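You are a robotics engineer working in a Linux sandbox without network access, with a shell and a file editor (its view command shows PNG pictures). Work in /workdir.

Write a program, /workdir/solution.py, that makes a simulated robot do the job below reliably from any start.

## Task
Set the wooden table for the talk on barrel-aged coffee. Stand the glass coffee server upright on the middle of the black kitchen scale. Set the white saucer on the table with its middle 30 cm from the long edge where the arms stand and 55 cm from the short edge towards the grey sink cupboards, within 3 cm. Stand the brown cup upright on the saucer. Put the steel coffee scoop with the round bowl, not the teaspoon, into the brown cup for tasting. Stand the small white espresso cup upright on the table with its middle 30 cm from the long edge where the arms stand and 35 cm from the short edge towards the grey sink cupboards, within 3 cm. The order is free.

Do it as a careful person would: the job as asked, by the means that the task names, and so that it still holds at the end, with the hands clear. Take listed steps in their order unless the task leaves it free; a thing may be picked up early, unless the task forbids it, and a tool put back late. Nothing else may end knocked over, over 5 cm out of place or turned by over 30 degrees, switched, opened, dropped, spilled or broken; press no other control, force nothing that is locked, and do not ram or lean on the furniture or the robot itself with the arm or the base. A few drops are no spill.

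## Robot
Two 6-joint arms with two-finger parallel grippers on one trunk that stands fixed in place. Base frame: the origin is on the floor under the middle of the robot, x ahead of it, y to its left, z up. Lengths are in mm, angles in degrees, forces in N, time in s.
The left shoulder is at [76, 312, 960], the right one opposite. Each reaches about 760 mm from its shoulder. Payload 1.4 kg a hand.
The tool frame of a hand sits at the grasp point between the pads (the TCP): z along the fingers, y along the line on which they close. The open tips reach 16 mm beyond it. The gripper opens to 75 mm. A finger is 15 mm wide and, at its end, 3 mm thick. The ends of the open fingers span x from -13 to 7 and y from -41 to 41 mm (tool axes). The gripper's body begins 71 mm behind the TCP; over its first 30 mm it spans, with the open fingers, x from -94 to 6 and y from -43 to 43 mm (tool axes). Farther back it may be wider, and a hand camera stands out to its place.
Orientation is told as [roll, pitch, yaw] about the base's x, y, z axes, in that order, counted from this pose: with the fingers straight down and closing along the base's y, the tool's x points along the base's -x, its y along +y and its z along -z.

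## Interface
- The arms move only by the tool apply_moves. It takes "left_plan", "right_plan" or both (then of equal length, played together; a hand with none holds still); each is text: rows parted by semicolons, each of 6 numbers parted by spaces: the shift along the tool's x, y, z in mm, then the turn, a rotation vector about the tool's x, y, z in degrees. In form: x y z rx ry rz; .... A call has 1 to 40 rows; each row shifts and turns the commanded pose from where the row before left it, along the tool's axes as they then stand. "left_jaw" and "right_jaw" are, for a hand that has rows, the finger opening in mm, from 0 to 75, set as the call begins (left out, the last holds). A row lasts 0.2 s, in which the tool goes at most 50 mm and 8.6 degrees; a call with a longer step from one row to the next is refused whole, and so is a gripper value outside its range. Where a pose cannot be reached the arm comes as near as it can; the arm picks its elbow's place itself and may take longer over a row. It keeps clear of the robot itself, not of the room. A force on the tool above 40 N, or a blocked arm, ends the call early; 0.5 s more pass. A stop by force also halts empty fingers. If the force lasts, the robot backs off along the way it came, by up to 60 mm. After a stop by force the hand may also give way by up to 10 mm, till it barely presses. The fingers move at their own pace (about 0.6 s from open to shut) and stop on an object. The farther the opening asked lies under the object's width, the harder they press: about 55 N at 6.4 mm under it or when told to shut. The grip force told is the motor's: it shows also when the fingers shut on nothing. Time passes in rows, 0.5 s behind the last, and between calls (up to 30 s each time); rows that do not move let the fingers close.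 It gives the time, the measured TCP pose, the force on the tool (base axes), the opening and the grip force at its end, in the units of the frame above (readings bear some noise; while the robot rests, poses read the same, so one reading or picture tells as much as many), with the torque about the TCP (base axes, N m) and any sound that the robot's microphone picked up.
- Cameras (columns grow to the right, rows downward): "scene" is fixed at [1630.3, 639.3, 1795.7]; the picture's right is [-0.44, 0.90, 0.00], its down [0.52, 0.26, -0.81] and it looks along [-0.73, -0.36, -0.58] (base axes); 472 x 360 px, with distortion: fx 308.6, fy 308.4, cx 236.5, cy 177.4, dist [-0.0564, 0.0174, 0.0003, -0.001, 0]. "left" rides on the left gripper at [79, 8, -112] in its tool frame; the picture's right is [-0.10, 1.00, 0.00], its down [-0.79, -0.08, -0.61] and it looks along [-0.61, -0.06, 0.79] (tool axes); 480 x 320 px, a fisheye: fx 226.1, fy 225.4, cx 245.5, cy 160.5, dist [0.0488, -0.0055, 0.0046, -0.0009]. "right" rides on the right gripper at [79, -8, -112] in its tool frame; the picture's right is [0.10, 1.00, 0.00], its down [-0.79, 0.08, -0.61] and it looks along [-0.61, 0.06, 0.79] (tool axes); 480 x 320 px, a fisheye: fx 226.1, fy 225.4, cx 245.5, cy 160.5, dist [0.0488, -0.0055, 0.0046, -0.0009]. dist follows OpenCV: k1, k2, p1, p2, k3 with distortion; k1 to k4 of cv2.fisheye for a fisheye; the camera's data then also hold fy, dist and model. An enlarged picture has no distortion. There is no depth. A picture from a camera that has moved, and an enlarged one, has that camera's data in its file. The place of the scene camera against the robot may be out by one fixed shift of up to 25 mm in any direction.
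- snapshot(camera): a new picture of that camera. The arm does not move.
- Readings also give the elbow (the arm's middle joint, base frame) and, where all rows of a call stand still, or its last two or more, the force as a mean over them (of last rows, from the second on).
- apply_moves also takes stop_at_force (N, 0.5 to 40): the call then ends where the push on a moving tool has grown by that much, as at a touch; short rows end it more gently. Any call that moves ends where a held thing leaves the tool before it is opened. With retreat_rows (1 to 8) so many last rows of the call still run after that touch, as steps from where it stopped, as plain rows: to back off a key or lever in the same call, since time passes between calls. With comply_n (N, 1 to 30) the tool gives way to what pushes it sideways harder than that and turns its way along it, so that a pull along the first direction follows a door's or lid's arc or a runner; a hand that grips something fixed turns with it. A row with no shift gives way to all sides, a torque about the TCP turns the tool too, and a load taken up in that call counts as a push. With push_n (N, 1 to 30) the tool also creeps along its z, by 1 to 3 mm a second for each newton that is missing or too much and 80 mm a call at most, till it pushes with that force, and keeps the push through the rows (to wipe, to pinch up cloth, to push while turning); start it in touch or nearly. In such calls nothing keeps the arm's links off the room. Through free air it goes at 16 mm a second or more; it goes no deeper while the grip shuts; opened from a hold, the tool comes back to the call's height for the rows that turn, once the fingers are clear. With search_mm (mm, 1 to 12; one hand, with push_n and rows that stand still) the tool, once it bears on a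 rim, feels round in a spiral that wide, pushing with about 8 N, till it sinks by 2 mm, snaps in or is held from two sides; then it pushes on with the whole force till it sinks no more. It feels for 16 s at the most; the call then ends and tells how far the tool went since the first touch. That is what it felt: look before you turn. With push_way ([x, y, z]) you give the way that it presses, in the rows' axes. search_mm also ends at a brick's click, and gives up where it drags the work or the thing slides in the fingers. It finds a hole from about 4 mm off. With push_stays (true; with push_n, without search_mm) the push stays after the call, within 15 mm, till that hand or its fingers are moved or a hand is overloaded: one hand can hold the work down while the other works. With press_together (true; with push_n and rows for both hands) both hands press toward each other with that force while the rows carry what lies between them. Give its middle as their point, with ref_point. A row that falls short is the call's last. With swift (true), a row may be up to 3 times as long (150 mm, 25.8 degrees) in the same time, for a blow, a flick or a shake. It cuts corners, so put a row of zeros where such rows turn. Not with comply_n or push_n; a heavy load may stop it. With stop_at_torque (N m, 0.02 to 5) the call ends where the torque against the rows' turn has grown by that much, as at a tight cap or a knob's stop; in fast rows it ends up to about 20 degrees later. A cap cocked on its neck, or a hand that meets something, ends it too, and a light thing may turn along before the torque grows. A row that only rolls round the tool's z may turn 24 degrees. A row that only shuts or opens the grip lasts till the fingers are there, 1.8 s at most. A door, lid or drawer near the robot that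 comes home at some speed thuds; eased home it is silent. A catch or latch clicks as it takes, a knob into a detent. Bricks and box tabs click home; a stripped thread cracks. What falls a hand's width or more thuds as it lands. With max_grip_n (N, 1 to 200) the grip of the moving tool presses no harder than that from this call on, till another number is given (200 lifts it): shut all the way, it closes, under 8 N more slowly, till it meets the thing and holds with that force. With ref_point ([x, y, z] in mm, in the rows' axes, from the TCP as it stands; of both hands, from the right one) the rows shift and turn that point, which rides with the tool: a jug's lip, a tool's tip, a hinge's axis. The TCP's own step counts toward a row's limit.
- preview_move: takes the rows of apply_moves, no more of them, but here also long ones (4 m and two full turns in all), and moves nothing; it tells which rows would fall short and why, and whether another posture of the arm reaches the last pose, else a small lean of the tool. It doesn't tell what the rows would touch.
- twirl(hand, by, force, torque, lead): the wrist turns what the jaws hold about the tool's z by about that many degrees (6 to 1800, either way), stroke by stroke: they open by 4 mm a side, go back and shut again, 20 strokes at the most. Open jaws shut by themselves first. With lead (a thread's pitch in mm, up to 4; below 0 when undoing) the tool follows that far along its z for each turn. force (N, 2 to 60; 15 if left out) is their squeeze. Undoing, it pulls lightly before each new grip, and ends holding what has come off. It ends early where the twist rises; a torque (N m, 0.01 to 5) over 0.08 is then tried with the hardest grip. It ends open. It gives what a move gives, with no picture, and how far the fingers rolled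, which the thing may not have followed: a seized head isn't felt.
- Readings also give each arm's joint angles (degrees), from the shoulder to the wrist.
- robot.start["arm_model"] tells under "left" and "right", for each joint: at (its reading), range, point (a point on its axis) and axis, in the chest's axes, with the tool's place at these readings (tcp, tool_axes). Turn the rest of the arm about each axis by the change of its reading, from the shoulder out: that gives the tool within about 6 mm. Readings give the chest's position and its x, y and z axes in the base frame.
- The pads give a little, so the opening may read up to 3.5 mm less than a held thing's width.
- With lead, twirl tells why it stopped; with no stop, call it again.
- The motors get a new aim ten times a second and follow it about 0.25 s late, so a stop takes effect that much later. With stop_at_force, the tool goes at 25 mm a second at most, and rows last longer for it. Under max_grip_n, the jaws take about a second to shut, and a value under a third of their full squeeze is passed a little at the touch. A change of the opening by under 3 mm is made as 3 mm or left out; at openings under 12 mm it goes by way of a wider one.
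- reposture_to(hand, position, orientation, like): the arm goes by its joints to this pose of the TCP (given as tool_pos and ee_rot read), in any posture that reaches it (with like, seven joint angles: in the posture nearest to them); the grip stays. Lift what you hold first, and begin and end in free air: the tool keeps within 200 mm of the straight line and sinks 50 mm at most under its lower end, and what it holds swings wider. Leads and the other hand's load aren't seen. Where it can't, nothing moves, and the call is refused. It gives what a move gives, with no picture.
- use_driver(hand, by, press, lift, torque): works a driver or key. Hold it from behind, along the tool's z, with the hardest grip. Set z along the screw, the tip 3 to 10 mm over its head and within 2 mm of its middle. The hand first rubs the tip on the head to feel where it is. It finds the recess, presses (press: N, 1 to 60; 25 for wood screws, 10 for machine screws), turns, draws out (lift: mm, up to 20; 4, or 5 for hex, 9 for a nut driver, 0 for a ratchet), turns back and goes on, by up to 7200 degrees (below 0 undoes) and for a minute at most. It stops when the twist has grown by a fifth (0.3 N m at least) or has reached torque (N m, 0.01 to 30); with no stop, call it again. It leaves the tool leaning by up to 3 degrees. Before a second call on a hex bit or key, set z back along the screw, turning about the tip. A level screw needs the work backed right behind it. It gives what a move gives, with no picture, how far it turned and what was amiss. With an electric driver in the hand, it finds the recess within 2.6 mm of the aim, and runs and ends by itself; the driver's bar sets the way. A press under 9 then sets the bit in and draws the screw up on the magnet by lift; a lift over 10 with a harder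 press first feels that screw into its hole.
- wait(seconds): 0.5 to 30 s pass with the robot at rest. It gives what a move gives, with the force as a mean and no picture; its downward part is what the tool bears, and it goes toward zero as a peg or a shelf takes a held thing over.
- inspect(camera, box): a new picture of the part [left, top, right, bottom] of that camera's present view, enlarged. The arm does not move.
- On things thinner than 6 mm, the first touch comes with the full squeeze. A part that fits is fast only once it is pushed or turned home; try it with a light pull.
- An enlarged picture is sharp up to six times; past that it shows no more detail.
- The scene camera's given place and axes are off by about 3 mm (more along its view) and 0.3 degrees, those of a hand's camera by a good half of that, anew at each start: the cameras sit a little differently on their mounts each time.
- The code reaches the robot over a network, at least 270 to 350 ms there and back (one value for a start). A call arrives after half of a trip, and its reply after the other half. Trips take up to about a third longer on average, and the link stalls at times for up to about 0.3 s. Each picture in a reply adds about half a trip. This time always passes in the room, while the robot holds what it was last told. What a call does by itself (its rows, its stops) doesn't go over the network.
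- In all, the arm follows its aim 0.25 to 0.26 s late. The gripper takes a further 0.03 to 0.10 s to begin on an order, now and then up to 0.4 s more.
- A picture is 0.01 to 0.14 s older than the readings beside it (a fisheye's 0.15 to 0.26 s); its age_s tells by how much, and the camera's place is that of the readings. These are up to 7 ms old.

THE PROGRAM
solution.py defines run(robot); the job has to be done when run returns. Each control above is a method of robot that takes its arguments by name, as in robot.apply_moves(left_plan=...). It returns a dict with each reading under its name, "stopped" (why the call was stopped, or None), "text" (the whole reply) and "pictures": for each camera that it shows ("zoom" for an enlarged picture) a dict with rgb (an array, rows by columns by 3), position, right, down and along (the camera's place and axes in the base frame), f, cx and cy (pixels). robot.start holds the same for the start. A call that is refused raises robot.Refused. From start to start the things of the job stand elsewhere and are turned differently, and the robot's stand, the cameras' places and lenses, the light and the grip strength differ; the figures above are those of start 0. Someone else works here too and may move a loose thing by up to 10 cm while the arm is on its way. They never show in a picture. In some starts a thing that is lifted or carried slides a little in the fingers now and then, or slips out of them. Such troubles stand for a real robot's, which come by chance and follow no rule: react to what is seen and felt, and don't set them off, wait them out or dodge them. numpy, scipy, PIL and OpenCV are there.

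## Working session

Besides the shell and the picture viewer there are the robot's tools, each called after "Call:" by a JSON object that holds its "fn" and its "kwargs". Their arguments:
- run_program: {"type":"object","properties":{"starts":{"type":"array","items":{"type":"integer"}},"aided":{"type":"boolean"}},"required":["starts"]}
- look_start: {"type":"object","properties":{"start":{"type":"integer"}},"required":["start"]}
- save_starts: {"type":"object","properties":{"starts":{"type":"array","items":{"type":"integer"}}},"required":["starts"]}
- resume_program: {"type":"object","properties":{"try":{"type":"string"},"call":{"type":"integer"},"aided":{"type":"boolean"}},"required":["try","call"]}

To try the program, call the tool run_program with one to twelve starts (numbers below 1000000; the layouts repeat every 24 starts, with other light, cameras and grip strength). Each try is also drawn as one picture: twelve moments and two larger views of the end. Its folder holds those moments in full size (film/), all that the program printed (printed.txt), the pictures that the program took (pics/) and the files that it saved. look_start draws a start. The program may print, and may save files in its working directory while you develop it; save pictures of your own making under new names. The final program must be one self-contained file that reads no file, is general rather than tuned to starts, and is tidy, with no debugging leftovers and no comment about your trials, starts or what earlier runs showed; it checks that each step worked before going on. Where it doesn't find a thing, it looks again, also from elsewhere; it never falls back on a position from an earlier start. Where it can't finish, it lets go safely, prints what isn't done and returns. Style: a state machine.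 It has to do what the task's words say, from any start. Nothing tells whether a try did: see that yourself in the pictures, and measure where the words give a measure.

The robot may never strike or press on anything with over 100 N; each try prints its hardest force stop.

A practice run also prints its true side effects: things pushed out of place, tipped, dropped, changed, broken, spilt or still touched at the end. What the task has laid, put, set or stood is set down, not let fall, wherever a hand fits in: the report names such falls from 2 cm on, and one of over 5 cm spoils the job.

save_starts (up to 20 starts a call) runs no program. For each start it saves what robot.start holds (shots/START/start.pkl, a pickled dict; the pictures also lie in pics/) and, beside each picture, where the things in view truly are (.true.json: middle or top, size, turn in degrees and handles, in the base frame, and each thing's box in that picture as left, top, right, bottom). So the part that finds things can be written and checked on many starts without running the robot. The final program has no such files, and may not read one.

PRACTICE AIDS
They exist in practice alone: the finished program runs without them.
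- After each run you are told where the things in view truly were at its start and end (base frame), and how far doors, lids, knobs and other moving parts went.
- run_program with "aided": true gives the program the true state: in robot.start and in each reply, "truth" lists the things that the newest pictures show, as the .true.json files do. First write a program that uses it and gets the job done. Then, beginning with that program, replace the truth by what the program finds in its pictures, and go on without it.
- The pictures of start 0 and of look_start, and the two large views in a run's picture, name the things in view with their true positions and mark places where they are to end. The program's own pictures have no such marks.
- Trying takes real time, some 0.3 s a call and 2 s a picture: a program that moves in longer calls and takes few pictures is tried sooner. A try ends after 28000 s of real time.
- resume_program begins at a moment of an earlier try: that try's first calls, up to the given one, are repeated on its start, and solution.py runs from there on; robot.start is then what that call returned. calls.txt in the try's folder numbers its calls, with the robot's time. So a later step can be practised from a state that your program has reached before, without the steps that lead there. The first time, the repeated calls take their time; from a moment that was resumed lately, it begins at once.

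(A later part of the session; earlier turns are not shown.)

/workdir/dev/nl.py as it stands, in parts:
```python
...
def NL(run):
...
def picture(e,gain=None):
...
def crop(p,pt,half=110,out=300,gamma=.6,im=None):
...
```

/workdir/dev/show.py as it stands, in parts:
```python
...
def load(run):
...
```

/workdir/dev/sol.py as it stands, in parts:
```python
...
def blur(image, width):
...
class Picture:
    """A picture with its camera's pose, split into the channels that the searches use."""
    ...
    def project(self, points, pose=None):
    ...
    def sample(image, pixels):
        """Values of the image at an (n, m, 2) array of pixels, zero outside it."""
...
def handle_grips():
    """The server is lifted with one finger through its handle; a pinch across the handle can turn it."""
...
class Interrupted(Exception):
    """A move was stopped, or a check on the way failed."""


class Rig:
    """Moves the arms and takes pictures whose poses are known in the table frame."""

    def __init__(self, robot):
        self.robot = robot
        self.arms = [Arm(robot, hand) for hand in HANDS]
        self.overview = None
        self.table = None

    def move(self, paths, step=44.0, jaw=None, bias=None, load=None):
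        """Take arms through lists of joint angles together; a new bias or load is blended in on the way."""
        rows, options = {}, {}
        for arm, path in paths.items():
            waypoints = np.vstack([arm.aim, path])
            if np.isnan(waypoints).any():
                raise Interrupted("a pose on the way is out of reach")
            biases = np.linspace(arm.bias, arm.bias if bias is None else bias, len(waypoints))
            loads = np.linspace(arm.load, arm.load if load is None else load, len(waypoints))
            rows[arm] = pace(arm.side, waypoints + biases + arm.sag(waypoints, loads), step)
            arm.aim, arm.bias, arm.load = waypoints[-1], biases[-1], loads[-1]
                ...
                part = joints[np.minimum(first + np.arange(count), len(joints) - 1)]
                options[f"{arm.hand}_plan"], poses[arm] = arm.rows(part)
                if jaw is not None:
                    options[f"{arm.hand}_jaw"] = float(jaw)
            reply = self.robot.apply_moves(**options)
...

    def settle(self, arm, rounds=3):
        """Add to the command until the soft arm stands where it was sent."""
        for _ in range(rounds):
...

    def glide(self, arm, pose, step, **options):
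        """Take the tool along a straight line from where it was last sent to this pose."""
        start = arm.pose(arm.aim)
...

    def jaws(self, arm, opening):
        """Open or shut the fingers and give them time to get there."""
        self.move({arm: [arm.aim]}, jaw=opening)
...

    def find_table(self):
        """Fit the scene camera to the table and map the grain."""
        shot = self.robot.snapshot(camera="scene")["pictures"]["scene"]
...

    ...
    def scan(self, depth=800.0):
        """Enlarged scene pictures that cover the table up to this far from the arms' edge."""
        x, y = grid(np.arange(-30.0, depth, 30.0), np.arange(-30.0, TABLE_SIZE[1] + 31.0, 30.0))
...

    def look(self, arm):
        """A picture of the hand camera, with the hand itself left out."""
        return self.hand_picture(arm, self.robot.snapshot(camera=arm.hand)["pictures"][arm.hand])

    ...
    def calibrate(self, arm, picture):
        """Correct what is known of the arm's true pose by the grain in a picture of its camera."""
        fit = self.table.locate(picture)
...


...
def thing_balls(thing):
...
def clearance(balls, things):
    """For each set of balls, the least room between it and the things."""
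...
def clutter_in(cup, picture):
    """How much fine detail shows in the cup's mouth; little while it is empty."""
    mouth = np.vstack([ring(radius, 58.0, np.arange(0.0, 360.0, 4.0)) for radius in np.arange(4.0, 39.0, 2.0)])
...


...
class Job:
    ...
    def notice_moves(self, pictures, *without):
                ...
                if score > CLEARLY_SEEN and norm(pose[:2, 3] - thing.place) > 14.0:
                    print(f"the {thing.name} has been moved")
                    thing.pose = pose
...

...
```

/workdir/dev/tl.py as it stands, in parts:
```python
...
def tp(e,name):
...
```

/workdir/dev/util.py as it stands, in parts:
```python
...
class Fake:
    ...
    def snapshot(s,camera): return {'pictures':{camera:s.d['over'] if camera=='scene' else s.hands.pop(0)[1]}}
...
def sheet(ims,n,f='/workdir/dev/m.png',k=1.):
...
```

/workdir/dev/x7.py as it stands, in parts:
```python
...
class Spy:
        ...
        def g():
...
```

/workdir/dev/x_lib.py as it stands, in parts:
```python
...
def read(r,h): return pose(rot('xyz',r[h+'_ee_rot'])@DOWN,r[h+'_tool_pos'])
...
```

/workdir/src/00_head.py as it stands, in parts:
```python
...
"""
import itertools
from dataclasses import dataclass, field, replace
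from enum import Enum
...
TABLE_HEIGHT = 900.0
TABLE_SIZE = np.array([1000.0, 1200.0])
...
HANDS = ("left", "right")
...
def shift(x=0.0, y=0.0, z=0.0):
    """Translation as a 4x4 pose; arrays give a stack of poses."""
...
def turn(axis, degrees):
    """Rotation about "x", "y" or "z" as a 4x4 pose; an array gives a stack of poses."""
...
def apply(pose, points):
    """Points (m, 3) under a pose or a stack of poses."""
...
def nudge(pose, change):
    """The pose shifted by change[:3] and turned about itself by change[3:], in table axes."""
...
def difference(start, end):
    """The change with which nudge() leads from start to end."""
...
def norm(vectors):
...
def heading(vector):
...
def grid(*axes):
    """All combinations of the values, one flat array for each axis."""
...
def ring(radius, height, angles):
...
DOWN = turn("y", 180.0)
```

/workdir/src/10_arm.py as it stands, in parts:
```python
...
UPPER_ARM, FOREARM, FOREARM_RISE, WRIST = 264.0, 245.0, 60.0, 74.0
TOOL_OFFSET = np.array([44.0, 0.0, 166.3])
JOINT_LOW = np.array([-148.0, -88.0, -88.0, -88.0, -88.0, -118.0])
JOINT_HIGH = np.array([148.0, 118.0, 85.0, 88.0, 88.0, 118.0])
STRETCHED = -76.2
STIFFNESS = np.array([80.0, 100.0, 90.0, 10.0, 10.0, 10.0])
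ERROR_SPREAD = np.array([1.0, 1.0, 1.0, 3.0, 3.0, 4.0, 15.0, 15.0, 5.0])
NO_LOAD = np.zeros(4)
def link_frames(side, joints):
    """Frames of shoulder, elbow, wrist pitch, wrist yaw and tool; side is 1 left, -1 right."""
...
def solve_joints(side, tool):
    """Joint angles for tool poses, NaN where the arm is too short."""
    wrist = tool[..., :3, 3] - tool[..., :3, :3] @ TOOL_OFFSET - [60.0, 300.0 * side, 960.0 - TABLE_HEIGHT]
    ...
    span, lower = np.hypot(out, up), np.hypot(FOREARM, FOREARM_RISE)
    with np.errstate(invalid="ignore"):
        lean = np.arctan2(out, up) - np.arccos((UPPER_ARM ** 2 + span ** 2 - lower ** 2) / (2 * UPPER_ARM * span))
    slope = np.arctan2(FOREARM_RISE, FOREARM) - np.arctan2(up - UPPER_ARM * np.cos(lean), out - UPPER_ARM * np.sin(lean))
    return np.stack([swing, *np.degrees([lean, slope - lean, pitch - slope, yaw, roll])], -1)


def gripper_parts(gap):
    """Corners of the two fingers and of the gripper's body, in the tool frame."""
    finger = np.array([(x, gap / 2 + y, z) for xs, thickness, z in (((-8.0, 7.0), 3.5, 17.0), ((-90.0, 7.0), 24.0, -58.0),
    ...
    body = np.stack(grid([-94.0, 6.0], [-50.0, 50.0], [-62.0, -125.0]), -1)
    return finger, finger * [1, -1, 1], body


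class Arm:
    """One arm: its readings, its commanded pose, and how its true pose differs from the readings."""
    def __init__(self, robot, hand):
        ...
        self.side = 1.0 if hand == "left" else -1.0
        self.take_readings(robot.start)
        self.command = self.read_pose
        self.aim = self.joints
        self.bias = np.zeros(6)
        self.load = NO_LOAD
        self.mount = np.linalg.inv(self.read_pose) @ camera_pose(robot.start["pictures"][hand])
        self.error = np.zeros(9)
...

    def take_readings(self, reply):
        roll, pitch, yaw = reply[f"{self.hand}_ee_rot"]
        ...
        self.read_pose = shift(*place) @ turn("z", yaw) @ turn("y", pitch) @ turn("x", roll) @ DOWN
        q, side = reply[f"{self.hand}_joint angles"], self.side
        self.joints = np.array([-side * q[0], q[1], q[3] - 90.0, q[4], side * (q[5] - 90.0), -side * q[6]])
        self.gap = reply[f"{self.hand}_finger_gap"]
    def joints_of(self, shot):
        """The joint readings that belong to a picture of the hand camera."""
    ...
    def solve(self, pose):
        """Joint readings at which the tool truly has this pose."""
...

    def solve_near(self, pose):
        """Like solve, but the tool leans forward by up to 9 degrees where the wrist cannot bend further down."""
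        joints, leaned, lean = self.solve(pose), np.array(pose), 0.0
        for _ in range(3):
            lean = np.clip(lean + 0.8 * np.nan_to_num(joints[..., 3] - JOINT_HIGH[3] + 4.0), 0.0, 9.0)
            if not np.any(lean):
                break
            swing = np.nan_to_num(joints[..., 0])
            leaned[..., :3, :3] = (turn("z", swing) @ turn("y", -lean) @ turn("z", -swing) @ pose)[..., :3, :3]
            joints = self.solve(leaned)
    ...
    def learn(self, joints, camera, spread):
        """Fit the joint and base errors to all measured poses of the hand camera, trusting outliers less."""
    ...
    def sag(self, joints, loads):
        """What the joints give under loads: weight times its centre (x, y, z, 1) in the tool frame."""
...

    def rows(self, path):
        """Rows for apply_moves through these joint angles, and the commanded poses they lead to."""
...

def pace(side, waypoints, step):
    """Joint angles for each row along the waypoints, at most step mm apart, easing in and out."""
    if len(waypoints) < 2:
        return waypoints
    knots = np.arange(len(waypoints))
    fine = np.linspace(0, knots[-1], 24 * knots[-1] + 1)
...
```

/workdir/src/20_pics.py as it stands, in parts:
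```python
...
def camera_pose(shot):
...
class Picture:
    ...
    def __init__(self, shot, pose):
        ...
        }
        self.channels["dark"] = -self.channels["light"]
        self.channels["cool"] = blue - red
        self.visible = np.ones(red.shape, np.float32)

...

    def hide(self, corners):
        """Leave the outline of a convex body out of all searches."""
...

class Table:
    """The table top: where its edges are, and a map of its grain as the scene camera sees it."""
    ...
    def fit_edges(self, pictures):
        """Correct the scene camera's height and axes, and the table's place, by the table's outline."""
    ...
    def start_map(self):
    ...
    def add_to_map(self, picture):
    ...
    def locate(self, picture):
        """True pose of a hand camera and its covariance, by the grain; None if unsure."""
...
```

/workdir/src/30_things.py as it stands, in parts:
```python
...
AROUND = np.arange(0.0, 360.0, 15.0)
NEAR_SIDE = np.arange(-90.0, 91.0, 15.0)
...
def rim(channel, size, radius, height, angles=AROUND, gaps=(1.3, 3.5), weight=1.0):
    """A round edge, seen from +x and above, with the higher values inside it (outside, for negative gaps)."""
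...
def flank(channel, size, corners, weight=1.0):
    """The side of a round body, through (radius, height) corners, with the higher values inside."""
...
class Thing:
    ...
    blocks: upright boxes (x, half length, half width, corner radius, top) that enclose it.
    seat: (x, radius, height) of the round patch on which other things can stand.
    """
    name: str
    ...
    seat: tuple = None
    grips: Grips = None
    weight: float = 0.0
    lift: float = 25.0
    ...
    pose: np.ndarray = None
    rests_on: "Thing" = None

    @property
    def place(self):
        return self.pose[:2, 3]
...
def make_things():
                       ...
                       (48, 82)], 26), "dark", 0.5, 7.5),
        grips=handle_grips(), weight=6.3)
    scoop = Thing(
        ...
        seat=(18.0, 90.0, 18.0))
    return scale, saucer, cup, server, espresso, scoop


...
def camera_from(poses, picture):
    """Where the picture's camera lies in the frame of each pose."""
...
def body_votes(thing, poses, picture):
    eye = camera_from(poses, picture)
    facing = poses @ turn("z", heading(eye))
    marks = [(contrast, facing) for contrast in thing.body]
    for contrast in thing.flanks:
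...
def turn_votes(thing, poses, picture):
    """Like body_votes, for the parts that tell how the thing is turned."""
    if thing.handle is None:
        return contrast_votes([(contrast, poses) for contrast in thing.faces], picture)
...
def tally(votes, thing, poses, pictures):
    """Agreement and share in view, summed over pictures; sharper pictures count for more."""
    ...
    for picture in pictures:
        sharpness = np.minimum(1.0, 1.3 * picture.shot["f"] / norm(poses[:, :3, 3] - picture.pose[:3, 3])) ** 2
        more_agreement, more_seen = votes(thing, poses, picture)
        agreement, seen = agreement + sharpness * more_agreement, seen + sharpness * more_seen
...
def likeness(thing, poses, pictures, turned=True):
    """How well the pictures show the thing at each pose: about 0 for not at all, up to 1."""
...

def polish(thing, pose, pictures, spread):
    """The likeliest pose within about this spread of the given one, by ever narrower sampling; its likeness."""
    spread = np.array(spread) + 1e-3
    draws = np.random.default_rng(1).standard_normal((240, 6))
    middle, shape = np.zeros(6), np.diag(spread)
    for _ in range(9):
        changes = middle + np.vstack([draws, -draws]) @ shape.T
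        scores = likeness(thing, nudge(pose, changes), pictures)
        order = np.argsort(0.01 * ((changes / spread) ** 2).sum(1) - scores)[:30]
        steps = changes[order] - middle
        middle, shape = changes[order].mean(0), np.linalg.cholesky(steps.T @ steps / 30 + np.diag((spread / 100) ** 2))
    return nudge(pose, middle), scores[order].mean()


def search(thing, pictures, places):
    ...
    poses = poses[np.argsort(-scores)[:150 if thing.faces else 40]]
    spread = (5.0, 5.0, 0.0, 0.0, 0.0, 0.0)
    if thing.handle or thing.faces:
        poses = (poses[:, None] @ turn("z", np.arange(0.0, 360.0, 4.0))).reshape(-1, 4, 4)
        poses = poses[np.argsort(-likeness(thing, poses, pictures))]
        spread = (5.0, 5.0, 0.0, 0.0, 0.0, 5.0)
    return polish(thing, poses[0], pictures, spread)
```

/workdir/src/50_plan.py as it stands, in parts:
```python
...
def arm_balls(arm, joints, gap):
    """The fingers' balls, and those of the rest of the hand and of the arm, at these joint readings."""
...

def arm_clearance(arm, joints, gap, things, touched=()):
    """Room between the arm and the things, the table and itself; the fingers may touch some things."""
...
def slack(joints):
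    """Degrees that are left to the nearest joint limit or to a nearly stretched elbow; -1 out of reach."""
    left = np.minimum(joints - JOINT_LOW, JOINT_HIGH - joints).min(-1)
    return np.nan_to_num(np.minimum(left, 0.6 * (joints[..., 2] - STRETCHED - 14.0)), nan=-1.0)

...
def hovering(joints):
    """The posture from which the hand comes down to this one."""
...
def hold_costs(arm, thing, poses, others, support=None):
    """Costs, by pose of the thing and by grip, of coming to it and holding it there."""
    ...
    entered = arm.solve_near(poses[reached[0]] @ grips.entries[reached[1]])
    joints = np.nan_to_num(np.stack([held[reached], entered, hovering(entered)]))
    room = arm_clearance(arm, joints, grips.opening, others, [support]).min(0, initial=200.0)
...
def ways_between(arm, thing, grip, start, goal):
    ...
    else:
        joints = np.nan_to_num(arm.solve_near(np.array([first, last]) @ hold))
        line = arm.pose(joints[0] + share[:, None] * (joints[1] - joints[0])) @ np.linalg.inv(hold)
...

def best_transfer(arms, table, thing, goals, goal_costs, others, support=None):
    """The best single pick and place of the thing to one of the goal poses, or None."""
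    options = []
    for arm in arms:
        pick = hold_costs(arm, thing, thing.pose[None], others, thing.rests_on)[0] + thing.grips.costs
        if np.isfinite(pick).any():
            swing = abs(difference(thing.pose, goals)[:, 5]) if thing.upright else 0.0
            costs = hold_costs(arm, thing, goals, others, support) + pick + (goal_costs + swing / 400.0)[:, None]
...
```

```bash
cd /workdir/dev; python3 - <<'EOF'
from nl import *
import re,collections
L=pickle.load(open('/workdir/runs/011_start24/log.pkl','rb'))
print(L[0]['text'][-500:],repr(L[0]['stopped']))
c=collections.Counter()
for f in glob.glob('/workdir/runs/*/log.pkl'):
    try: L=pickle.load(open(f,'rb'))
    except Exception as ex: continue
    for e in L:
        for l in (e.get('text') or '').split('\n'):
            if not re.match(r'(left_|right_|clock|chest)',l): c[re.sub(r'-?[\d.]+','#',l)[:220]]+=1
for k,v in c.most_common(): print(v,k)
EOF
grep -rn "reposture" /workdir/dev/*.py | head
```

```text
.9
right_grip_force: 0.1
right_joint angles: [-16.6, 24.3, 0.0, 67.3, 87.6, 90.4, -17.1]
right_elbow: [183.0, -336.9, 1201.2]
right hand out of reach, approached as far as the arm can: row 4 (row 4: joint 4 at its end (1 is at the shoulder); short by 7.0 mm and 0.0 degrees)
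left joints allow a turn about the tool's z of: [90.0, -170.0]
right joints allow a turn about the tool's z of: [140.0, -100.0]
chest position: [0.0, 0.0, 960.2]
chest axes: [[1.0, 0.0, 0.0], [0.0, 1.0, 0.0], [0.0, 0.0, 1.0]] None
2870 
398 left joints allow a turn about the tool's z of: [#, #]
238 right joints allow a turn about the tool's z of: [#, #]
157 stops so far: #, the hardest at # N
28 # times; it has an f, cx and cy of its own
23 taken
5 right hand out of reach, approached as far as the arm can: row # (row #: joint # at its end (# is at the shoulder); short by # mm and # degrees)
3 left hand out of reach, approached as far as the arm can: row # (row #: joint # at its end (# is at the shoulder); short by # mm and # degrees)
1 stopped in row # (left hand): the force on the tool passed its limit at # N (the readings are from after the stop); the commanded pose is now the measured one
/workdir/dev/x3.py:20:    r=robot.reposture_to(hand='right',position=list(T[:3,3]),orientation=list(Ro.from_matrix(T[:3,:3]@DOWN).as_euler('xyz',degrees=True)))
```

```bash
cd /workdir; cat > dev/x8.py <<'EOF'


def run(robot):
    np.set_printoptions(precision=1,suppress=True,linewidth=200)
    def show(tag,r):
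        print(tag,r['clock'],r['right_tool_pos'],r['right_ee_rot'],r['right_joint angles'],r['stopped'],[l[:170] for l in r['text'].split('\n') if not l.startswith(('left','right_','clock','chest','right joints'))])
    show('start',robot.start)
    show('up',robot.apply_moves(right_plan=';'.join(['0 0 -25 0 0 0']*10)))
    show('zero',robot.apply_moves(right_plan='0 0 0 0 0 0;0 0 0 0 0 0'))
    show('down20',robot.apply_moves(right_plan='0 0 10 0 0 0;0 0 10 0 0 0'))
    show('down20',robot.apply_moves(right_plan='0 0 10 0 0 0;0 0 10 0 0 0'))
    show('tilt',robot.apply_moves(right_plan=';'.join(['0 0 -8 0 8 0']*3)))
    r=robot.apply_moves(right_plan=';'.join(['0 0 0 0 -8 0']*8));show('untilt',r)
    for k in range(3):
        try:
            r=robot.reposture_to(hand='right',position=r['right_tool_pos'],orientation=r['right_ee_rot'],like=r['right_joint angles']);show('rep',r)
        except robot.Refused as x: print('refused',x)
        r=robot.apply_moves(right_plan='0 0 0 0 0 0;0 0 0 0 0 0');show('zero',r)
    for q in ([-20,-8,-4,78,0,0],[-75,-30,30,50,0,0],[-20,-8,-4,78,0,0]):
        T=link_frames(-1.,np.array(q,float))[-1];like=[q[0],q[1],0,q[2]+90,q[3],90-q[4],q[5]]
        try:
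            r=robot.reposture_to(hand='right',position=list(T[:3,3]+[0,0,900]),orientation=list(Rotation.from_matrix((T@DOWN)[:3,:3]).as_euler('xyz',degrees=True)),like=like);print(T[:3,3]);show('rep',r)
        except robot.Refused as x: print('refused',x)
    r=robot.apply_moves(right_plan='0 0 0 0 0 0;0 0 0 0 0 0');show('zero',r)
EOF
cat src/00_head.py src/10_arm.py dev/x8.py > solution.py
```

```text
(no output)
```

Call:
{"fn": "run_program", "kwargs": {"starts": [24], "aided": true}}

```text
start 24: the program ran to its end; ended at 22 s after 16 calls; force stops 0; side effects: none; picture: runs/012_start24/film.png
truly, at the start (base frame, mm): coffee server middle [457.0, 378.0, 960.0], turned 91.0 degrees; kitchen scale pan top [638.0, 556.0, 918.0], turned -90.0 degrees; saucer middle [687.0, 304.0, 910.0], turned -152.0 degrees; tasting table top [800.0, 325.0, 900.0], turned -90.0 degrees; coffee cup middle [384.0, 213.0, 929.0], turned -113.0 degrees; espresso cup middle [467.0, 3.0, 922.0], turned 54.0 degrees; coffee scoop middle [392.0, 571.0, 912.0], turned -85.0 degrees; server lid middle [457.0, 389.0, 1017.0], turned 91.0 degrees; kitchen scale middle [620.0, 556.0, 909.0], turned -90.0 degrees
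truly, at the end (base frame, mm): coffee server middle [457.0, 378.0, 960.0], turned 91.0 degrees; kitchen scale pan top [638.0, 556.0, 918.0], turned -90.0 degrees; saucer middle [687.0, 304.0, 910.0], turned -152.0 degrees; tasting table top [800.0, 325.0, 900.0], turned -90.0 degrees; coffee cup middle [384.0, 213.0, 929.0], turned -113.0 degrees; espresso cup middle [467.0, 3.0, 922.0], turned 54.0 degrees; coffee scoop middle [392.0, 571.0, 912.0], turned -85.0 degrees; server lid middle [457.0, 389.0, 1017.0], turned 91.0 degrees; kitchen scale middle [620.0, 556.0, 909.0], turned -90.0 degrees
start 0.0 [378.9, -409.6, 884.7] [-0.4, -0.1, 0.5] [-16.6, 26.0, 0.0, 94.3, 59.4, 90.4, -17.1] None []
up 1.9 [378.7, -409.6, 1013.3] [-0.6, -0.7, 0.5] [-16.6, 24.3, 0.0, 67.3, 87.6, 90.4, -17.1] None ['right hand out of reach, approached as far as the arm can: row 6 (row 6: joint 4 at its end (1 is at the shoulder); short by 26.0 mm and 0.0 degrees)']
zero 3.1 [378.7, -409.6, 1013.3] [-0.6, -0.7, 0.5] [-16.6, 24.3, 0.0, 67.3, 87.6, 90.4, -17.1] None []
down20 4.3 [377.8, -409.4, 989.4] [-0.3, 0.3, 0.5] [-16.6, 24.2, 0.0, 73.0, 83.0, 90.4, -17.1] None []
down20 5.5 [378.5, -409.4, 966.7] [-0.3, 0.5, 0.5] [-16.6, 24.1, 0.0, 78.3, 78.0, 90.4, -17.1] None []
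tilt 6.7 [374.8, -409.6, 978.0] [-0.4, 6.7, 0.4] [-15.9, 29.5, 0.0, 69.4, 87.5, 92.3, -16.3] None ['right hand out of reach, approached as far as the arm can: row 2 (row 2: joint 4 at its end (1 is at the shoulder); short by 9.0 mm and 8.0 degrees)']
untilt 9.1 [376.7, -409.1, 975.0] [-1.7, -56.0, 1.9] [-28.0, -20.9, 0.0, 137.8, 10.4, 67.2, -17.6] None []
rep 10.1 [376.8, -408.9, 974.8] [-1.8, -56.0, 2.1] [-27.9, -20.8, 0.0, 137.8, 10.4, 67.2, -17.6] None []
zero 11.4 [376.8, -408.8, 974.8] [-1.7, -56.0, 2.0] [-27.9, -20.8, 0.0, 137.8, 10.4, 67.2, -17.6] None []
rep 12.4 [376.9, -408.6, 974.8] [-1.7, -56.0, 2.1] [-27.8, -20.8, 0.0, 137.8, 10.4, 67.2, -17.6] None []
zero 13.6 [376.9, -408.6, 974.8] [-1.7, -56.0, 2.1] [-27.9, -20.8, 0.0, 137.8, 10.4, 67.2, -17.6] None []
rep 14.6 [376.9, -408.6, 974.7] [-1.7, -56.0, 2.1] [-27.9, -20.8, 0.0, 137.8, 10.4, 67.2, -17.6] None []
zero 15.8 [376.9, -408.6, 974.7] [-1.7, -56.0, 2.1] [-27.9, -20.8, 0.0, 137.8, 10.4, 67.2, -17.6] None []
[ 311.8 -391.7  193.6]
rep 17.4 [311.2, -391.7, 1092.4] [0.1, -24.1, -20.1] [-20.1, -8.4, 0.0, 86.6, 77.6, 89.9, 0.0] None []
[ 125.7 -545.1  136.3]
rep 19.0 [126.4, -545.7, 1037.5] [-0.1, -39.8, -74.8] [-74.8, -29.6, 0.0, 119.5, 50.4, 90.1, -0.1] None []
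[ 311.8 -391.7  193.6]
rep 20.7 [312.3, -391.4, 1093.2] [-0.1, -24.4, -20.1] [-19.8, -8.3, 0.0, 86.5, 77.4, 90.2, 0.2] None []
zero 21.9 [312.3, -391.3, 1093.3] [0.0, -24.4, -20.1] [-19.8, -8.3, 0.0, 86.5, 77.4, 90.1, 0.2] None []
```

```bash
cd /workdir/dev; python3 - <<'EOF'
from nl import *
import collections
for run in sorted(glob.glob('/workdir/runs/0*')):
    try: L=pickle.load(open(run+'/log.pkl','rb'))
    except Exception: continue
    c=collections.Counter((e.get('tag'),e.get('cam')) for e in L if e['kind']=='pic' and 'server' in (e.get('tag') or ''))
    print(run[-12:],dict(c) if '011' not in run else '')
EOF
```

```text
Traceback (most recent call last):
  File "<stdin>", line 6, in <module>
  File "<stdin>", line 6, in <genexpr>
KeyError: 'kind'
```

```bash
cd /workdir/dev; python3 - <<'EOF'
from nl import *
import collections
for run in sorted(glob.glob('/workdir/runs/0*')):
    try: L=pickle.load(open(run+'/log.pkl','rb'))
    except Exception: continue
    c=collections.Counter((e.get('tag'),e.get('cam')) for e in L if e.get('kind')=='pic' and 'server' in (e.get('tag') or ''))
    print(run[-12:],dict(c) if '011' not in run else '')
EOF
ls /workdir/runs/*/prep.pkl
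```

```text
/004_start14 {}
/005_start14 {}
/008_start12 {('server hover', 'left'): 1, ('server hover', 'zoom'): 1, ('server ready', 'left'): 1, ('server at', 'left'): 1, ('server shut', 'left'): 1, ('server shut', 'zoom'): 1, ('server up', 'left'): 1, ('server up', 'zoom'): 1, ('server over', 'left'): 1, ('server over', 'zoom'): 1, ('server down', 'zoom'): 1, ('server open', 'left'): 1, ('server left', 'left'): 1, ('server end', 'zoom'): 1}
/008_start15 {('server hover', 'left'): 1, ('server hover', 'zoom'): 1, ('server ready', 'left'): 1, ('server at', 'left'): 1, ('server shut', 'left'): 1, ('server shut', 'zoom'): 1, ('server up', 'left'): 1, ('server up', 'zoom'): 1, ('server over', 'left'): 1, ('server over', 'zoom'): 1, ('server down', 'zoom'): 1, ('server open', 'left'): 1, ('server left', 'left'): 1, ('server end', 'zoom'): 1}
/009_start15 {}
/009_start18 {}
/009_start20 {}
/009_start22 {}
/010_start19 {}
/010_start20 {}
/010_start22 {}
s/010_start6 {}
/011_start24 
/011_start25 
/workdir/runs/008_start12/prep.pkl
/workdir/runs/008_start15/prep.pkl
/workdir/runs/009_start20/prep.pkl
/workdir/runs/009_start22/prep.pkl
```

```bash
cd /workdir/dev; cat > t21.py <<'EOF'
from nl import *
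import lg
def cases():
    out=[]
    for run,rng in(('011_start24',[(152,152)]),('011_start25',[(160,160)])):
        for e in NL(run):
            if e['kind']=='pic' and any(a<=e['n']<=b for a,b in rng):
                T=tp(e,'server');T[2,3]=18;out.append((picture(e),T))
    for run in('008_start12','008_start15','009_start20','009_start22'):
        for e in pickle.load(open(f'/workdir/runs/{run}/prep.pkl','rb')):
            if e['cam']=='zoom' and 'server' in e['true'] and e['true']['server'][2,3]>10 and e['true']['server'][2,3]<22 and e['tag'].startswith('ser') and ('end' in e['tag'] or 'down' in e['tag']): out.append((Picture(e['shot'],e['pose']),e['true']['server']))
    return out
if __name__=='__main__':
    ims=[];srv=make_things()[3]
    for p,T in cases():
        im=(255*(p.shot['rgb']/255.)**.55).astype(np.uint8);g=lambda a:np.dstack([np.clip(a*255,0,255).astype(np.uint8)]*3)
        im2=g(p.channels['plain']*.8);im3=g((p.channels['light']-2.3)/2.5)
        for u,v in p.project(apply(T,np.vstack([ring(r,z,AROUND) for r,z in((60,10),(44,112),(22,124.5))]))): cv2.circle(im2,(int(round(u)),int(round(v))),0,(255,0,0),-1)
        ims+=[crop(p,T[:3,3]+[0,0,55],100,330,im=i) for i in(im,im2,im3)]
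    print(len(ims));sheet(ims[:18],6,k=.85)
EOF
python3 t21.py
```

```text
12
```

View /workdir/dev/m.png

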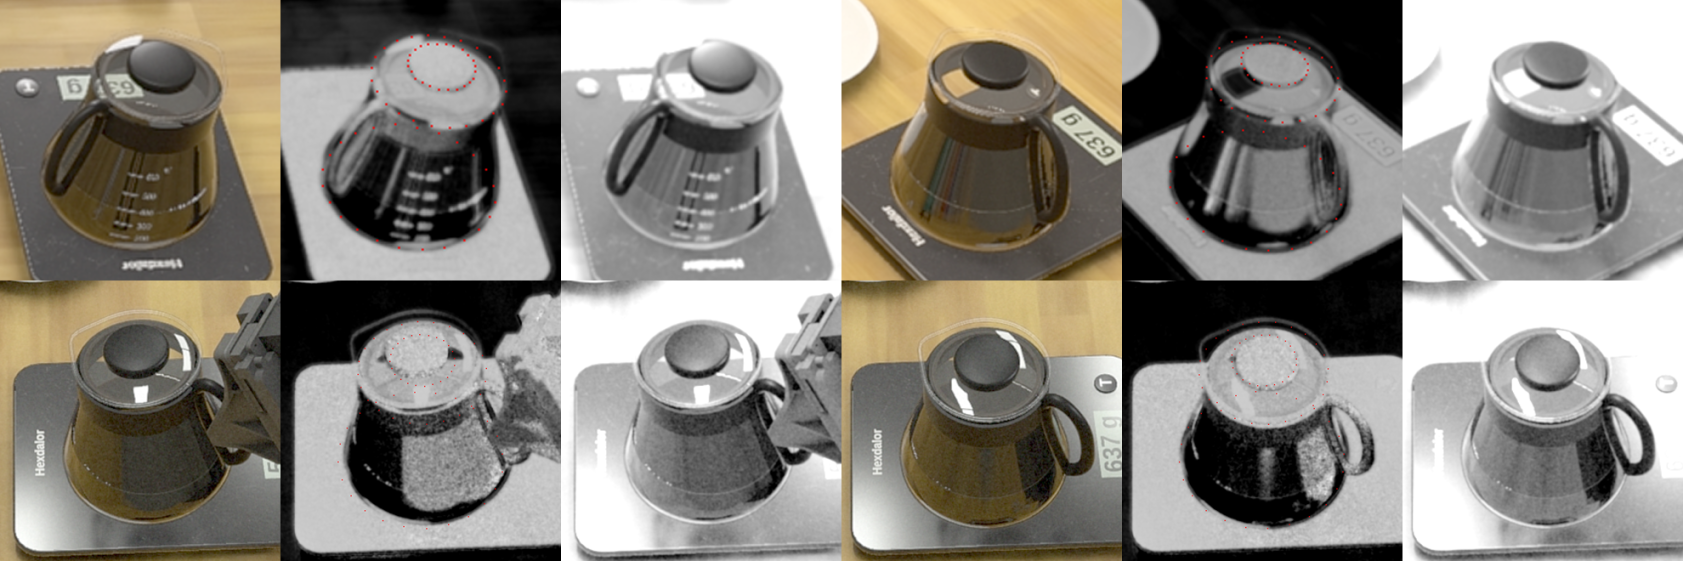

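```bash
cd /workdir; cp -r src src_old1; python3 - <<'EOF'
import re
def sub(f,a,b,n=1):
    s=open(f).read();assert s.count(a)>=1,(f,a);open(f,'w').write(s.replace(a,b) if n==0 else s.replace(a,b,n))
f='src/00_head.py'
sub(f,'import itertools\n','import copy\nimport itertools\n')
f='src/10_arm.py'
sub(f,'"""Joint angles for tool poses, NaN where the arm is too short."""','"""Joint angles for tool poses; the elbow is stretched where the arm is too short."""')
sub(f,'''    with np.errstate(invalid="ignore"):
        lean = np.arctan2(out, up) - np.arccos((UPPER_ARM ** 2 + span ** 2 - lower ** 2) / (2 * UPPER_ARM * span))
''','''    bend = np.arccos(np.minimum((UPPER_ARM ** 2 + span ** 2 - lower ** 2) / (2 * UPPER_ARM * span), 1.0))
    lean = np.arctan2(out, up) - bend
''')
sub(f,'JOINT_LOW = np.array([-148.0, -88.0, -88.0, -88.0, -88.0, -118.0])\nJOINT_HIGH = np.array([148.0, 118.0, 85.0, 88.0, 88.0, 118.0])\nSTRETCHED = -76.2\n',
 'JOINT_LOW = np.array([-147.0, -87.0, -70.0, -87.0, -87.0, -117.0])\nJOINT_HIGH = np.array([147.0, 117.0, 84.0, 87.0, 87.0, 117.0])\n')
sub(f,'''        self.take_readings(robot.start)
        self.command = self.read_pose
        self.aim = self.joints
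        self.bias = np.zeros(6)
        self.load = NO_LOAD
''','''        self.take_readings(robot.start)
        self.start_afresh()
''')
sub(f,'''    def take_readings(self, reply):''','''    def start_afresh(self):
        """Take the measured pose for the commanded one."""
        self.command, self.aim = self.read_pose, self.joints
        self.bias, self.load = np.zeros(6), NO_LOAD

    def take_readings(self, reply):''')
sub(f,'''    def solve_near(self, pose):
        """Like solve, but the tool leans forward by up to 9 degrees where the wrist cannot bend further down."""
        joints, leaned, lean = self.solve(pose), np.array(pose), 0.0
        for _ in range(3):
            lean = np.clip(lean + 0.8 * np.nan_to_num(joints[..., 3] - JOINT_HIGH[3] + 4.0), 0.0, 9.0)
            if not np.any(lean):
                break
            swing = np.nan_to_num(joints[..., 0])
''','''    def solve_near(self, pose, most_lean=9.0):
        """Like solve, but the tool leans forward where the wrist cannot bend further down."""
        joints, leaned, lean = self.solve(pose), np.array(pose), 0.0
        for _ in range(3):
            lean = np.clip(lean + 0.8 * (joints[..., 3] - JOINT_HIGH[3] + 3.0), 0.0, most_lean)
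            if not np.any(lean):
                break
            swing = joints[..., 0]
''')
s=open(f).read();a=s.index('    def rows(self, path):');b=s.index('def pace(')
s=s[:a]+'''    def command_rows(self, path):
        """Rows for apply_moves through these joint angles; the commanded pose moves on to their end."""
        rows = []
        for pose in link_frames(self.side, path)[-1]:
            step = np.round(difference(np.eye(4), np.linalg.inv(self.command) @ pose), 2)
            rows.append(" ".join(f"{value:.2f}" for value in step))
            self.command = self.command @ nudge(np.eye(4), step)
        return ";".join(rows)


'''+s[b:]
s=s.replace('''    if len(waypoints) < 2:
        return waypoints
''','')
open(f,'w').write(s)

f='src/20_pics.py'
sub(f,'''        self.channels["dark"] = -self.channels["light"]
''','''        self.channels["dark"] = -self.channels["light"]
        self.channels["warm"] = -self.channels["plain"]
''')
s=open(f).read();a=s.index('    def hide(self, corners):');b=s.index('class Table:')
s=s[:a]+'''    def range_of(self, points):
        return norm(points - self.pose[:3, 3])

    def shows(self, point, radius):
        """Whether some of a ball may lie within the picture."""
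        pixel, margin = self.project(point), radius * self.shot["f"] / self.range_of(point)
        return bool((pixel > -margin).all() and (pixel < margin + np.array(self.visible.shape[::-1])).all())

    def without(self, bodies):
        """This picture with the outlines of convex bodies, given as (points, margin), left out of all searches."""
        picture = copy.copy(self)
        picture.visible = self.visible.copy()
        for points, margin in bodies:
            points = points[(points - self.pose[:3, 3]) @ self.pose[:3, 2] > 0.0]
            if len(points):
                hull = cv2.convexHull(np.clip(self.project(points), -4000, 4000).astype(np.int32))
                width = 5.0 + 2.0 * margin * self.shot["f"] / self.range_of(points.mean(0))
                cv2.fillConvexPoly(picture.visible, hull, 0.0)
                cv2.polylines(picture.visible, [hull], True, 0.0, int(min(width, 1000.0)))
        return picture


'''+s[b:]
open(f,'w').write(s)

f='src/10_arm.py'
sub(f,'''    """Corners of the two fingers and of the gripper's body, in the tool frame."""''','''    """Points on the edges of the two fingers and of the gripper's body, in the tool frame."""''')
sub(f,'''    return finger, finger * [1, -1, 1], body
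''','''    return [np.linspace(corners[:, None], corners[None], 8).reshape(-1, 3)
            for corners in (finger, finger * [1, -1, 1], body)]
''')

f='src/50_plan.py'
sub(f,'''    return np.nan_to_num(np.minimum(left, 0.6 * (joints[..., 2] - STRETCHED - 14.0)), nan=-1.0)''','''    return np.minimum(left + 1.0, 0.6 * (joints[..., 2] - JOINT_LOW[2] - 8.0))''')
sub(f,'''or to a nearly stretched elbow; -1 out of reach."""''','''or to a nearly stretched elbow."""''')
sub(f,'np.nan_to_num(np.stack([held[reached], entered, hovering(entered)]))','np.stack([held[reached], entered, hovering(entered)])')
sub(f,'np.nan_to_num(arm.solve_near(np.array([first, last]) @ hold))','arm.solve_near(np.array([first, last]) @ hold)')
sub(f,'''def best_transfer(arms, table, thing, goals, goal_costs, others, support=None):
    """The best single pick and place of the thing to one of the goal poses, or None."""
    options = []
    for arm in arms:
        pick = hold_costs(arm, thing, thing.pose[None], others, thing.rests_on)[0] + thing.grips.costs
''','''def best_transfer(arms, table, thing, goals, goal_costs, around, support=None, held_by=None):
    """The best single pick and place of the thing to one of the goal poses, or None; held_by: a grip it is in."""
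    others = [other for other in around if other.upright or other.rests_on is not thing]
    options = []
    for arm in arms:
        pick = hold_costs(arm, thing, thing.pose[None], around, thing.rests_on)[0] + thing.grips.costs
        if held_by is not None:
            pick = np.where(np.arange(len(pick)) == held_by, 0.0, np.inf)
''')
sub(f,'''        if np.isfinite(pick).any():
''','''        if np.isfinite(pick).any() and len(goals):
''')
EOF
cat > src/40_rig.py <<'EOF'
# ---------------------------------------------------------------- the robot's controls

class Interrupted(Exception):
    """A move was stopped, or a check on the way failed."""


class Rig:
    """Moves the arms and takes pictures whose poses are known in the table frame."""

    def __init__(self, robot):
        self.robot = robot
        self.arms = [Arm(robot, hand) for hand in HANDS]
        self.overview = None
        self.table = None

    def take_readings(self, reply):
        for arm in self.arms:
            arm.take_readings(reply)

    def move(self, arm, path, step=44.0, jaw=None, bias=None, load=None):
        """Take an arm through a list of joint angles; a new bias or load is blended in on the way."""
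        waypoints = np.vstack([arm.aim, path])
        biases = np.linspace(arm.bias, arm.bias if bias is None else bias, len(waypoints))
        loads = np.linspace(arm.load, arm.load if load is None else load, len(waypoints))
        commanded = np.clip(waypoints + biases + arm.sag(waypoints, loads), JOINT_LOW, JOINT_HIGH)
        commanded[0] = solve_joints(arm.side, arm.command)
        rows = pace(arm.side, commanded, step)
        arm.aim, arm.bias, arm.load = waypoints[-1], biases[-1], loads[-1]
        options = {} if jaw is None else {f"{arm.hand}_jaw": float(jaw)}
        for first in range(0, len(rows), 40):
            options[f"{arm.hand}_plan"] = arm.command_rows(rows[first:first + 40])
            try:
                reply = self.robot.apply_moves(**options)
            except self.robot.Refused as refusal:
                self.halt(arm, refusal)
            self.take_readings(reply)
            lag = difference(arm.read_pose, arm.command)
            if reply["stopped"] or "out of reach" in reply["text"] or norm(lag[:3]) > 60.0 or norm(lag[3:]) > 15.0:
                self.halt(arm, reply["stopped"] or f"the {arm.hand} arm fell short")

    def halt(self, arm, reason):
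        """Make the pose where a move broke off the commanded one, and report the trouble."""
        arm.start_afresh()
        angles = Rotation.from_matrix((arm.command @ DOWN)[:3, :3]).as_euler("xyz", degrees=True)
        position = arm.command[:3, 3] + [0.0, 0.0, TABLE_HEIGHT]
        with contextlib.suppress(self.robot.Refused):
            self.take_readings(self.robot.reposture_to(hand=arm.hand, position=position.tolist(),
                                                       orientation=angles.tolist(), like=arm.readings))
        raise Interrupted(reason)

    def settle(self, arm, rounds=3):
        """Add to the command until the soft arm stands where it was sent."""
        for _ in range(rounds):
            miss = difference(arm.pose(), arm.pose(arm.aim))
            if norm(miss[:3]) < 1.5 and norm(miss[3:]) < 1.0:
                return
            self.move(arm, [arm.aim], step=15.0, bias=np.clip(arm.bias + 0.8 * (arm.aim - arm.joints), -6.0, 6.0))

    def glide(self, arm, pose, step, most_lean=9.0, **options):
        """Take the tool along a straight line from where it was last sent to this pose."""
        start = arm.pose(arm.aim)
        line = nudge(start, np.linspace(0.2, 1.0, 5)[:, None] * difference(start, pose))
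        self.move(arm, arm.solve_near(line, most_lean), step, **options)

    def jaws(self, arm, opening):
        """Open or shut the fingers and give them time to get there."""
        self.move(arm, [arm.aim], jaw=opening)
        self.move(arm, [arm.aim])

    def find_table(self):
        """Fit the scene camera to the table and map the grain."""
        shot = self.robot.snapshot(camera="scene")["pictures"]["scene"]
        self.overview = Picture(shot, camera_pose(shot))
        self.table = Table(self.overview)
        pictures = self.scan(800.0)
        self.table.fit_edges([self.overview] + pictures)
        self.table.start_map()
        for picture in pictures:
            self.table.add_to_map(picture)

    def enlarge(self, low, high):
        """An enlarged scene picture of the box between two pixels, with the arms left out."""
        height, width = self.overview.visible.shape
        size = np.minimum(np.ceil(high - low), [width, height])
        low = np.clip(np.floor(low), 0, [width, height] - size)
        reply = self.robot.inspect(camera="scene", box=[int(value) for value in (*low, *(low + size))])
        return Picture(reply["pictures"]["zoom"], self.table.camera).without(
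            [body for arm in self.arms for body in arm_outlines(arm)])

    def close_up(self, place, reach=110.0):
        """An enlarged scene picture of what stands around this place."""
        corners = np.stack(grid([-reach, reach], [-reach, reach], [0.0, 130.0]), -1) + [*place, 0.0]
        pixels = self.overview.project(corners, self.table.camera)
        return self.enlarge(pixels.min(0), pixels.max(0))

    def scan(self, depth):
        """Enlarged scene pictures that cover the table up to this far from the arms' edge."""
        x, y = grid(np.arange(-30.0, depth, 30.0), np.arange(-30.0, TABLE_SIZE[1] + 31.0, 30.0))
        pixels = self.overview.project(np.stack([x + self.table.corner[0], y + self.table.corner[1], 0 * x], -1))
        height, width = self.overview.visible.shape
        pixels = pixels[((pixels > 0) & (pixels < [width, height])).all(1)]
        size = np.array([width, height]) * np.clip(self.overview.shot["f"] / 1100.0, 0.2, 0.34)
        pictures = []
        while len(pixels) > 6:
            top = pixels[:, 1].min()
            low = np.array([pixels[pixels[:, 1] < top + size[1] - 12, 0].min(), top]) - 4
            pictures.append(self.enlarge(low, low + size))
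            pixels = pixels[~((pixels > low) & (pixels < low + size - 8)).all(1)]
        return pictures

    def look(self, arm):
        """A picture of the hand camera, with the hand itself left out."""
        return self.hand_picture(arm, self.robot.snapshot(camera=arm.hand)["pictures"][arm.hand])

    @staticmethod
    def hand_picture(arm, shot):
        tool = arm.pose(arm.joints_of(shot))
        return Picture(shot, tool @ arm.mount).without([(apply(tool, part), 0.0) for part in gripper_parts(arm.gap)])

    def calibrate(self, arm, picture):
        """Correct what is known of the arm's true pose by the grain in a picture of its camera."""
        fit = self.table.locate(picture)
        if fit is not None:
            arm.learn(arm.joints_of(picture.shot), *fit)


EOF
python3 - <<'EOF'
def sub(f,a,b,n=1):
    s=open(f).read();assert s.count(a)>=1,(f,a);open(f,'w').write(s.replace(a,b) if n==0 else s.replace(a,b,n))
sub('/workdir/src/00_head.py','import copy\n','import contextlib\nimport copy\n')
sub('/workdir/src/10_arm.py','''        q, side = reply[f"{self.hand}_joint angles"], self.side
''','''        self.readings = list(reply[f"{self.hand}_joint angles"])
        q, side = self.readings, self.side
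''')
sub('/workdir/src/50_plan.py','''def arm_clearance(''','''def arm_outlines(arm):
    """Convex bodies, as (points, margin), that cover the arm where it stands."""
    parts = [(apply(arm.pose(), part), 3.0) for part in gripper_parts(arm.gap)]
    return parts + [(ball[None, :3], ball[3] + 3.0) for ball in arm_balls(arm, arm.joints, arm.gap)[1]]


def arm_clearance(''')
f='/workdir/src/30_things.py'
sub(f,'''    seat: (x, radius, height) of the round patch on which other things can stand.
''','''    seat: (x, radius, height) of the round patch on which another thing can stand.
    seated: the body and flanks that it shows on the thing it belongs on, if they differ.
''')
sub(f,'''    grips: Grips = None
''','''    seated: dict = field(default_factory=dict)
    grips: Grips = None
''')
sub(f,'''    rests_on: "Thing" = None
''','''    rests_on: "Thing" = None
    belongs_on: "Thing" = None
    tries: int = 0
''')
sub(f,'''        grips=handle_grips(), weight=6.3)''','''        seated=dict(body=[rim("warm", 0.4, 59.5, 10.0, NEAR_SIDE * 0.9, gaps=(2.0, 4.0), weight=2.0),
                          rim("dark", 0.4, 22.0, 124.5, weight=0.7)],
                    flanks=[flank("warm", 0.4, [(60.5, 16.0), (57.0, 32.0), (52.0, 48.0)], weight=0.5)]),
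        grips=handle_grips(), weight=6.3)''')
sub(f,'''    return scale, saucer, cup, server, espresso, scoop
''','''    server.belongs_on, cup.belongs_on, scoop.belongs_on = scale, saucer, cup
    return scale, saucer, cup, server, espresso, scoop
''')
sub(f,'''        sharpness = np.minimum(1.0, 1.3 * picture.shot["f"] / norm(poses[:, :3, 3] - picture.pose[:3, 3])) ** 2
''','''        sharpness = np.minimum(1.0, 1.3 * picture.shot["f"] / picture.range_of(poses[:, :3, 3])) ** 2
''')
sub(f,'''    eye = camera_from(poses, picture)
    facing = poses @ turn("z", heading(eye))
''','''    if poses[0, 2, 3] > 3.0:
        thing = replace(thing, **thing.seated)
    eye = camera_from(poses, picture)
    facing = poses @ turn("z", heading(eye))
''')
sub(f,'''def polish(thing, pose, pictures, spread):
    """The likeliest pose within about this spread of the given one, by ever narrower sampling; its likeness."""
    spread = np.array(spread) + 1e-3
    draws = np.random.default_rng(1).standard_normal((240, 6))
    middle, shape = np.zeros(6), np.diag(spread)
    for _ in range(9):
''','''def polish(thing, pose, pictures, reach=5.0, rise=0.0):
    """The likeliest pose within about this reach of the given one, by ever narrower sampling; its likeness."""
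    pictures = [picture for picture in pictures if picture.shows(pose[:3, 3], 150.0)] or pictures[:1]
    spread = np.array([reach, reach, rise, 0.0, 0.0, 5.0 * bool(thing.handle or thing.faces)]) + 1e-3
    draws = np.random.default_rng(1).standard_normal((160, 6))
    middle, shape = np.zeros(6), np.diag(spread)
    for _ in range(7):
''')
sub(f,'''[:30]
        steps = changes[order] - middle
        middle, shape = changes[order].mean(0), np.linalg.cholesky(steps.T @ steps / 30 + np.diag((spread / 100) ** 2))
''','''[:20]
        steps = changes[order] - middle
        middle, shape = changes[order].mean(0), np.linalg.cholesky(steps.T @ steps / 20 + np.diag((spread / 100) ** 2))
''')
sub(f,'''    spread = (5.0, 5.0, 0.0, 0.0, 0.0, 0.0)
    if thing.handle''','''    if thing.handle''')
sub(f,'''        poses = poses[np.argsort(-likeness(thing, poses, pictures))]
        spread = (5.0, 5.0, 0.0, 0.0, 0.0, 5.0)
    return polish(thing, poses[0], pictures, spread)
''','''        poses = poses[np.argsort(-likeness(thing, poses, pictures))]
    return polish(thing, poses[0], pictures)
''')
EOF
tail -c 300 src/30_things.py | cat -A | tail -4; cat dev/build.sh
```

```text
        poses = poses[np.argsort(-likeness(thing, poses, pictures))]$
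    return polish(thing, poses[0], pictures)$
$
$
cd /workdir; cat src/*.py > ${1:-dev/sol.py}
```

```bash
cd /workdir; cat > src/55_scene.py <<'EOF'
# ---------------------------------------------------------------- what stands where

REACH_DEPTH = 640.0
PLAINLY_SEEN, CLEARLY_SEEN, BARELY_SEEN = 0.7, 0.55, 0.38


def outline(thing, margin):
    return apply(thing.pose, thing_balls(thing)[:, :3]), margin


def stack_under(thing):
    """What the thing rests on, what that rests on, and so on."""
    return [] if thing.rests_on is None else [thing.rests_on] + stack_under(thing.rests_on)


def clutter_in(cup, picture):
    """How much fine detail shows in the cup's mouth; little while it is empty."""
    mouth = np.vstack([ring(radius, 58.0, np.arange(0.0, 360.0, 4.0)) for radius in np.arange(4.0, 39.0, 2.0)])
    millimetre = picture.shot["f"] / picture.range_of(cup.pose[:3, 3])
    light = picture.channels["light"]
    detail = abs(blur(light, 0.8 * millimetre) - blur(light, 2.5 * millimetre))
    return np.quantile(picture.sample(detail, picture.project(apply(cup.pose, mouth)[None])), 0.85)


class Scene:
    """The things on the table, and the search for them in pictures."""

    def __init__(self, rig):
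        self.rig = rig
        self.things = make_things()

    def known(self, *without):
        return [thing for thing in self.things if thing.pose is not None and thing not in without]

    def put(self, thing, pose):
        """Note a thing's new pose, or None if it is lost; what rests on it has gone along."""
        if thing.pose is not None and pose is not None:
            for other in self.known():
                if thing in stack_under(other):
                    other.pose = shift(*(pose - thing.pose)[:3, 3]) @ other.pose
        thing.pose = pose
        thing.rests_on = thing.belongs_on if pose is not None and pose[2, 3] > 3.0 else None

    def views_of(self, thing, pictures):
        """The pictures without what stands on the thing or in front of it."""
        others = self.known(thing, *stack_under(thing))
        return [picture.without([outline(other, 2.0) for other in others if thing in stack_under(other)
                                 or picture.range_of(other.pose[:3, 3]) < picture.range_of(thing.pose[:3, 3])])
                for picture in pictures if picture.shows(thing.pose[:3, 3], 250.0)] or pictures[:1]

    def search(self, thing, pictures, reach=None):
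        """The thing's best pose and likeness, on the bare table or where it belongs, within reach of its last place."""
        x, y = grid(np.arange(15.0, REACH_DEPTH, 6.0), np.arange(15.0, TABLE_SIZE[1] - 10.0, 6.0))
        places = np.stack([x, y, 0 * x], -1) + [*self.rig.table.corner, 0.0]
        if reach:
            places = places[norm(places[:, :2] - thing.place) < reach]
        beside = [other for other in self.known(thing) if thing not in stack_under(other) and other is not thing.load]
        levels = [places[clearance(np.pad(places, ((0, 0), (0, 1)))[:, None], beside) > 10.0]]
        support = thing.belongs_on
        if support in self.known() and support.seat:
            seat = support.seat_point
            levels.append(places[norm(places[:, :2] - seat[:2]) < support.seat[1]] + [0.0, 0.0, seat[2]])
        return max([search(thing, pictures, level) for level in levels if len(level)],
                   key=lambda found: found[1], default=(None, 0.0))

    def sight(self, thing, pictures):
        """The thing's pose, at its last place or within a push of it; None if it is seen to be gone."""
        views = self.views_of(thing, pictures)
        here, score = polish(thing, thing.pose, views)
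        if score < PLAINLY_SEEN:
            elsewhere, better = self.search(thing, views, reach=130.0)
            if better > max(score + 0.15, CLEARLY_SEEN):
                return elsewhere
        if score > BARELY_SEEN:
            return here
        return thing.pose if tally(body_votes, thing, thing.pose[None], views)[1] < 0.5 else None

    def survey(self, pictures):
        """Find every thing; tell whether each one was found, and near its last place."""
        as_expected = True
        for thing in self.things:
            if not thing.upright and thing.rests_on:
                cup = thing.rests_on
                if cup.pose is not None and clutter_in(cup, self.rig.close_up(cup.place)) > 0.035:
                    continue
                self.put(thing, None)
            pose = None if thing.pose is None else self.sight(thing, pictures)
            as_expected &= pose is not None and norm(pose[:2, 3] - thing.place) < 25.0
            if pose is None:
                pose, score = self.search(thing, pictures)
                pose = pose if score > BARELY_SEEN else None
            self.put(thing, pose)
        return as_expected

    def notice_moves(self, pictures, held=None):
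        """Take note of the things that no longer stand where they stood, and return them."""
        pictures = [picture.without([outline(held, 12.0)] if held else []) for picture in pictures]
        moved = []
        for thing in self.known(held):
            if thing.upright or not thing.rests_on:
                pose = self.sight(thing, pictures)
                if pose is None or norm(pose[:2, 3] - thing.place) > 14.0:
                    print(f"the {thing.name} has been moved")
                    self.put(thing, thing.pose if pose is None else pose)
                    moved.append((thing, pose))
        return moved


EOF
```

```text
(no output)
```

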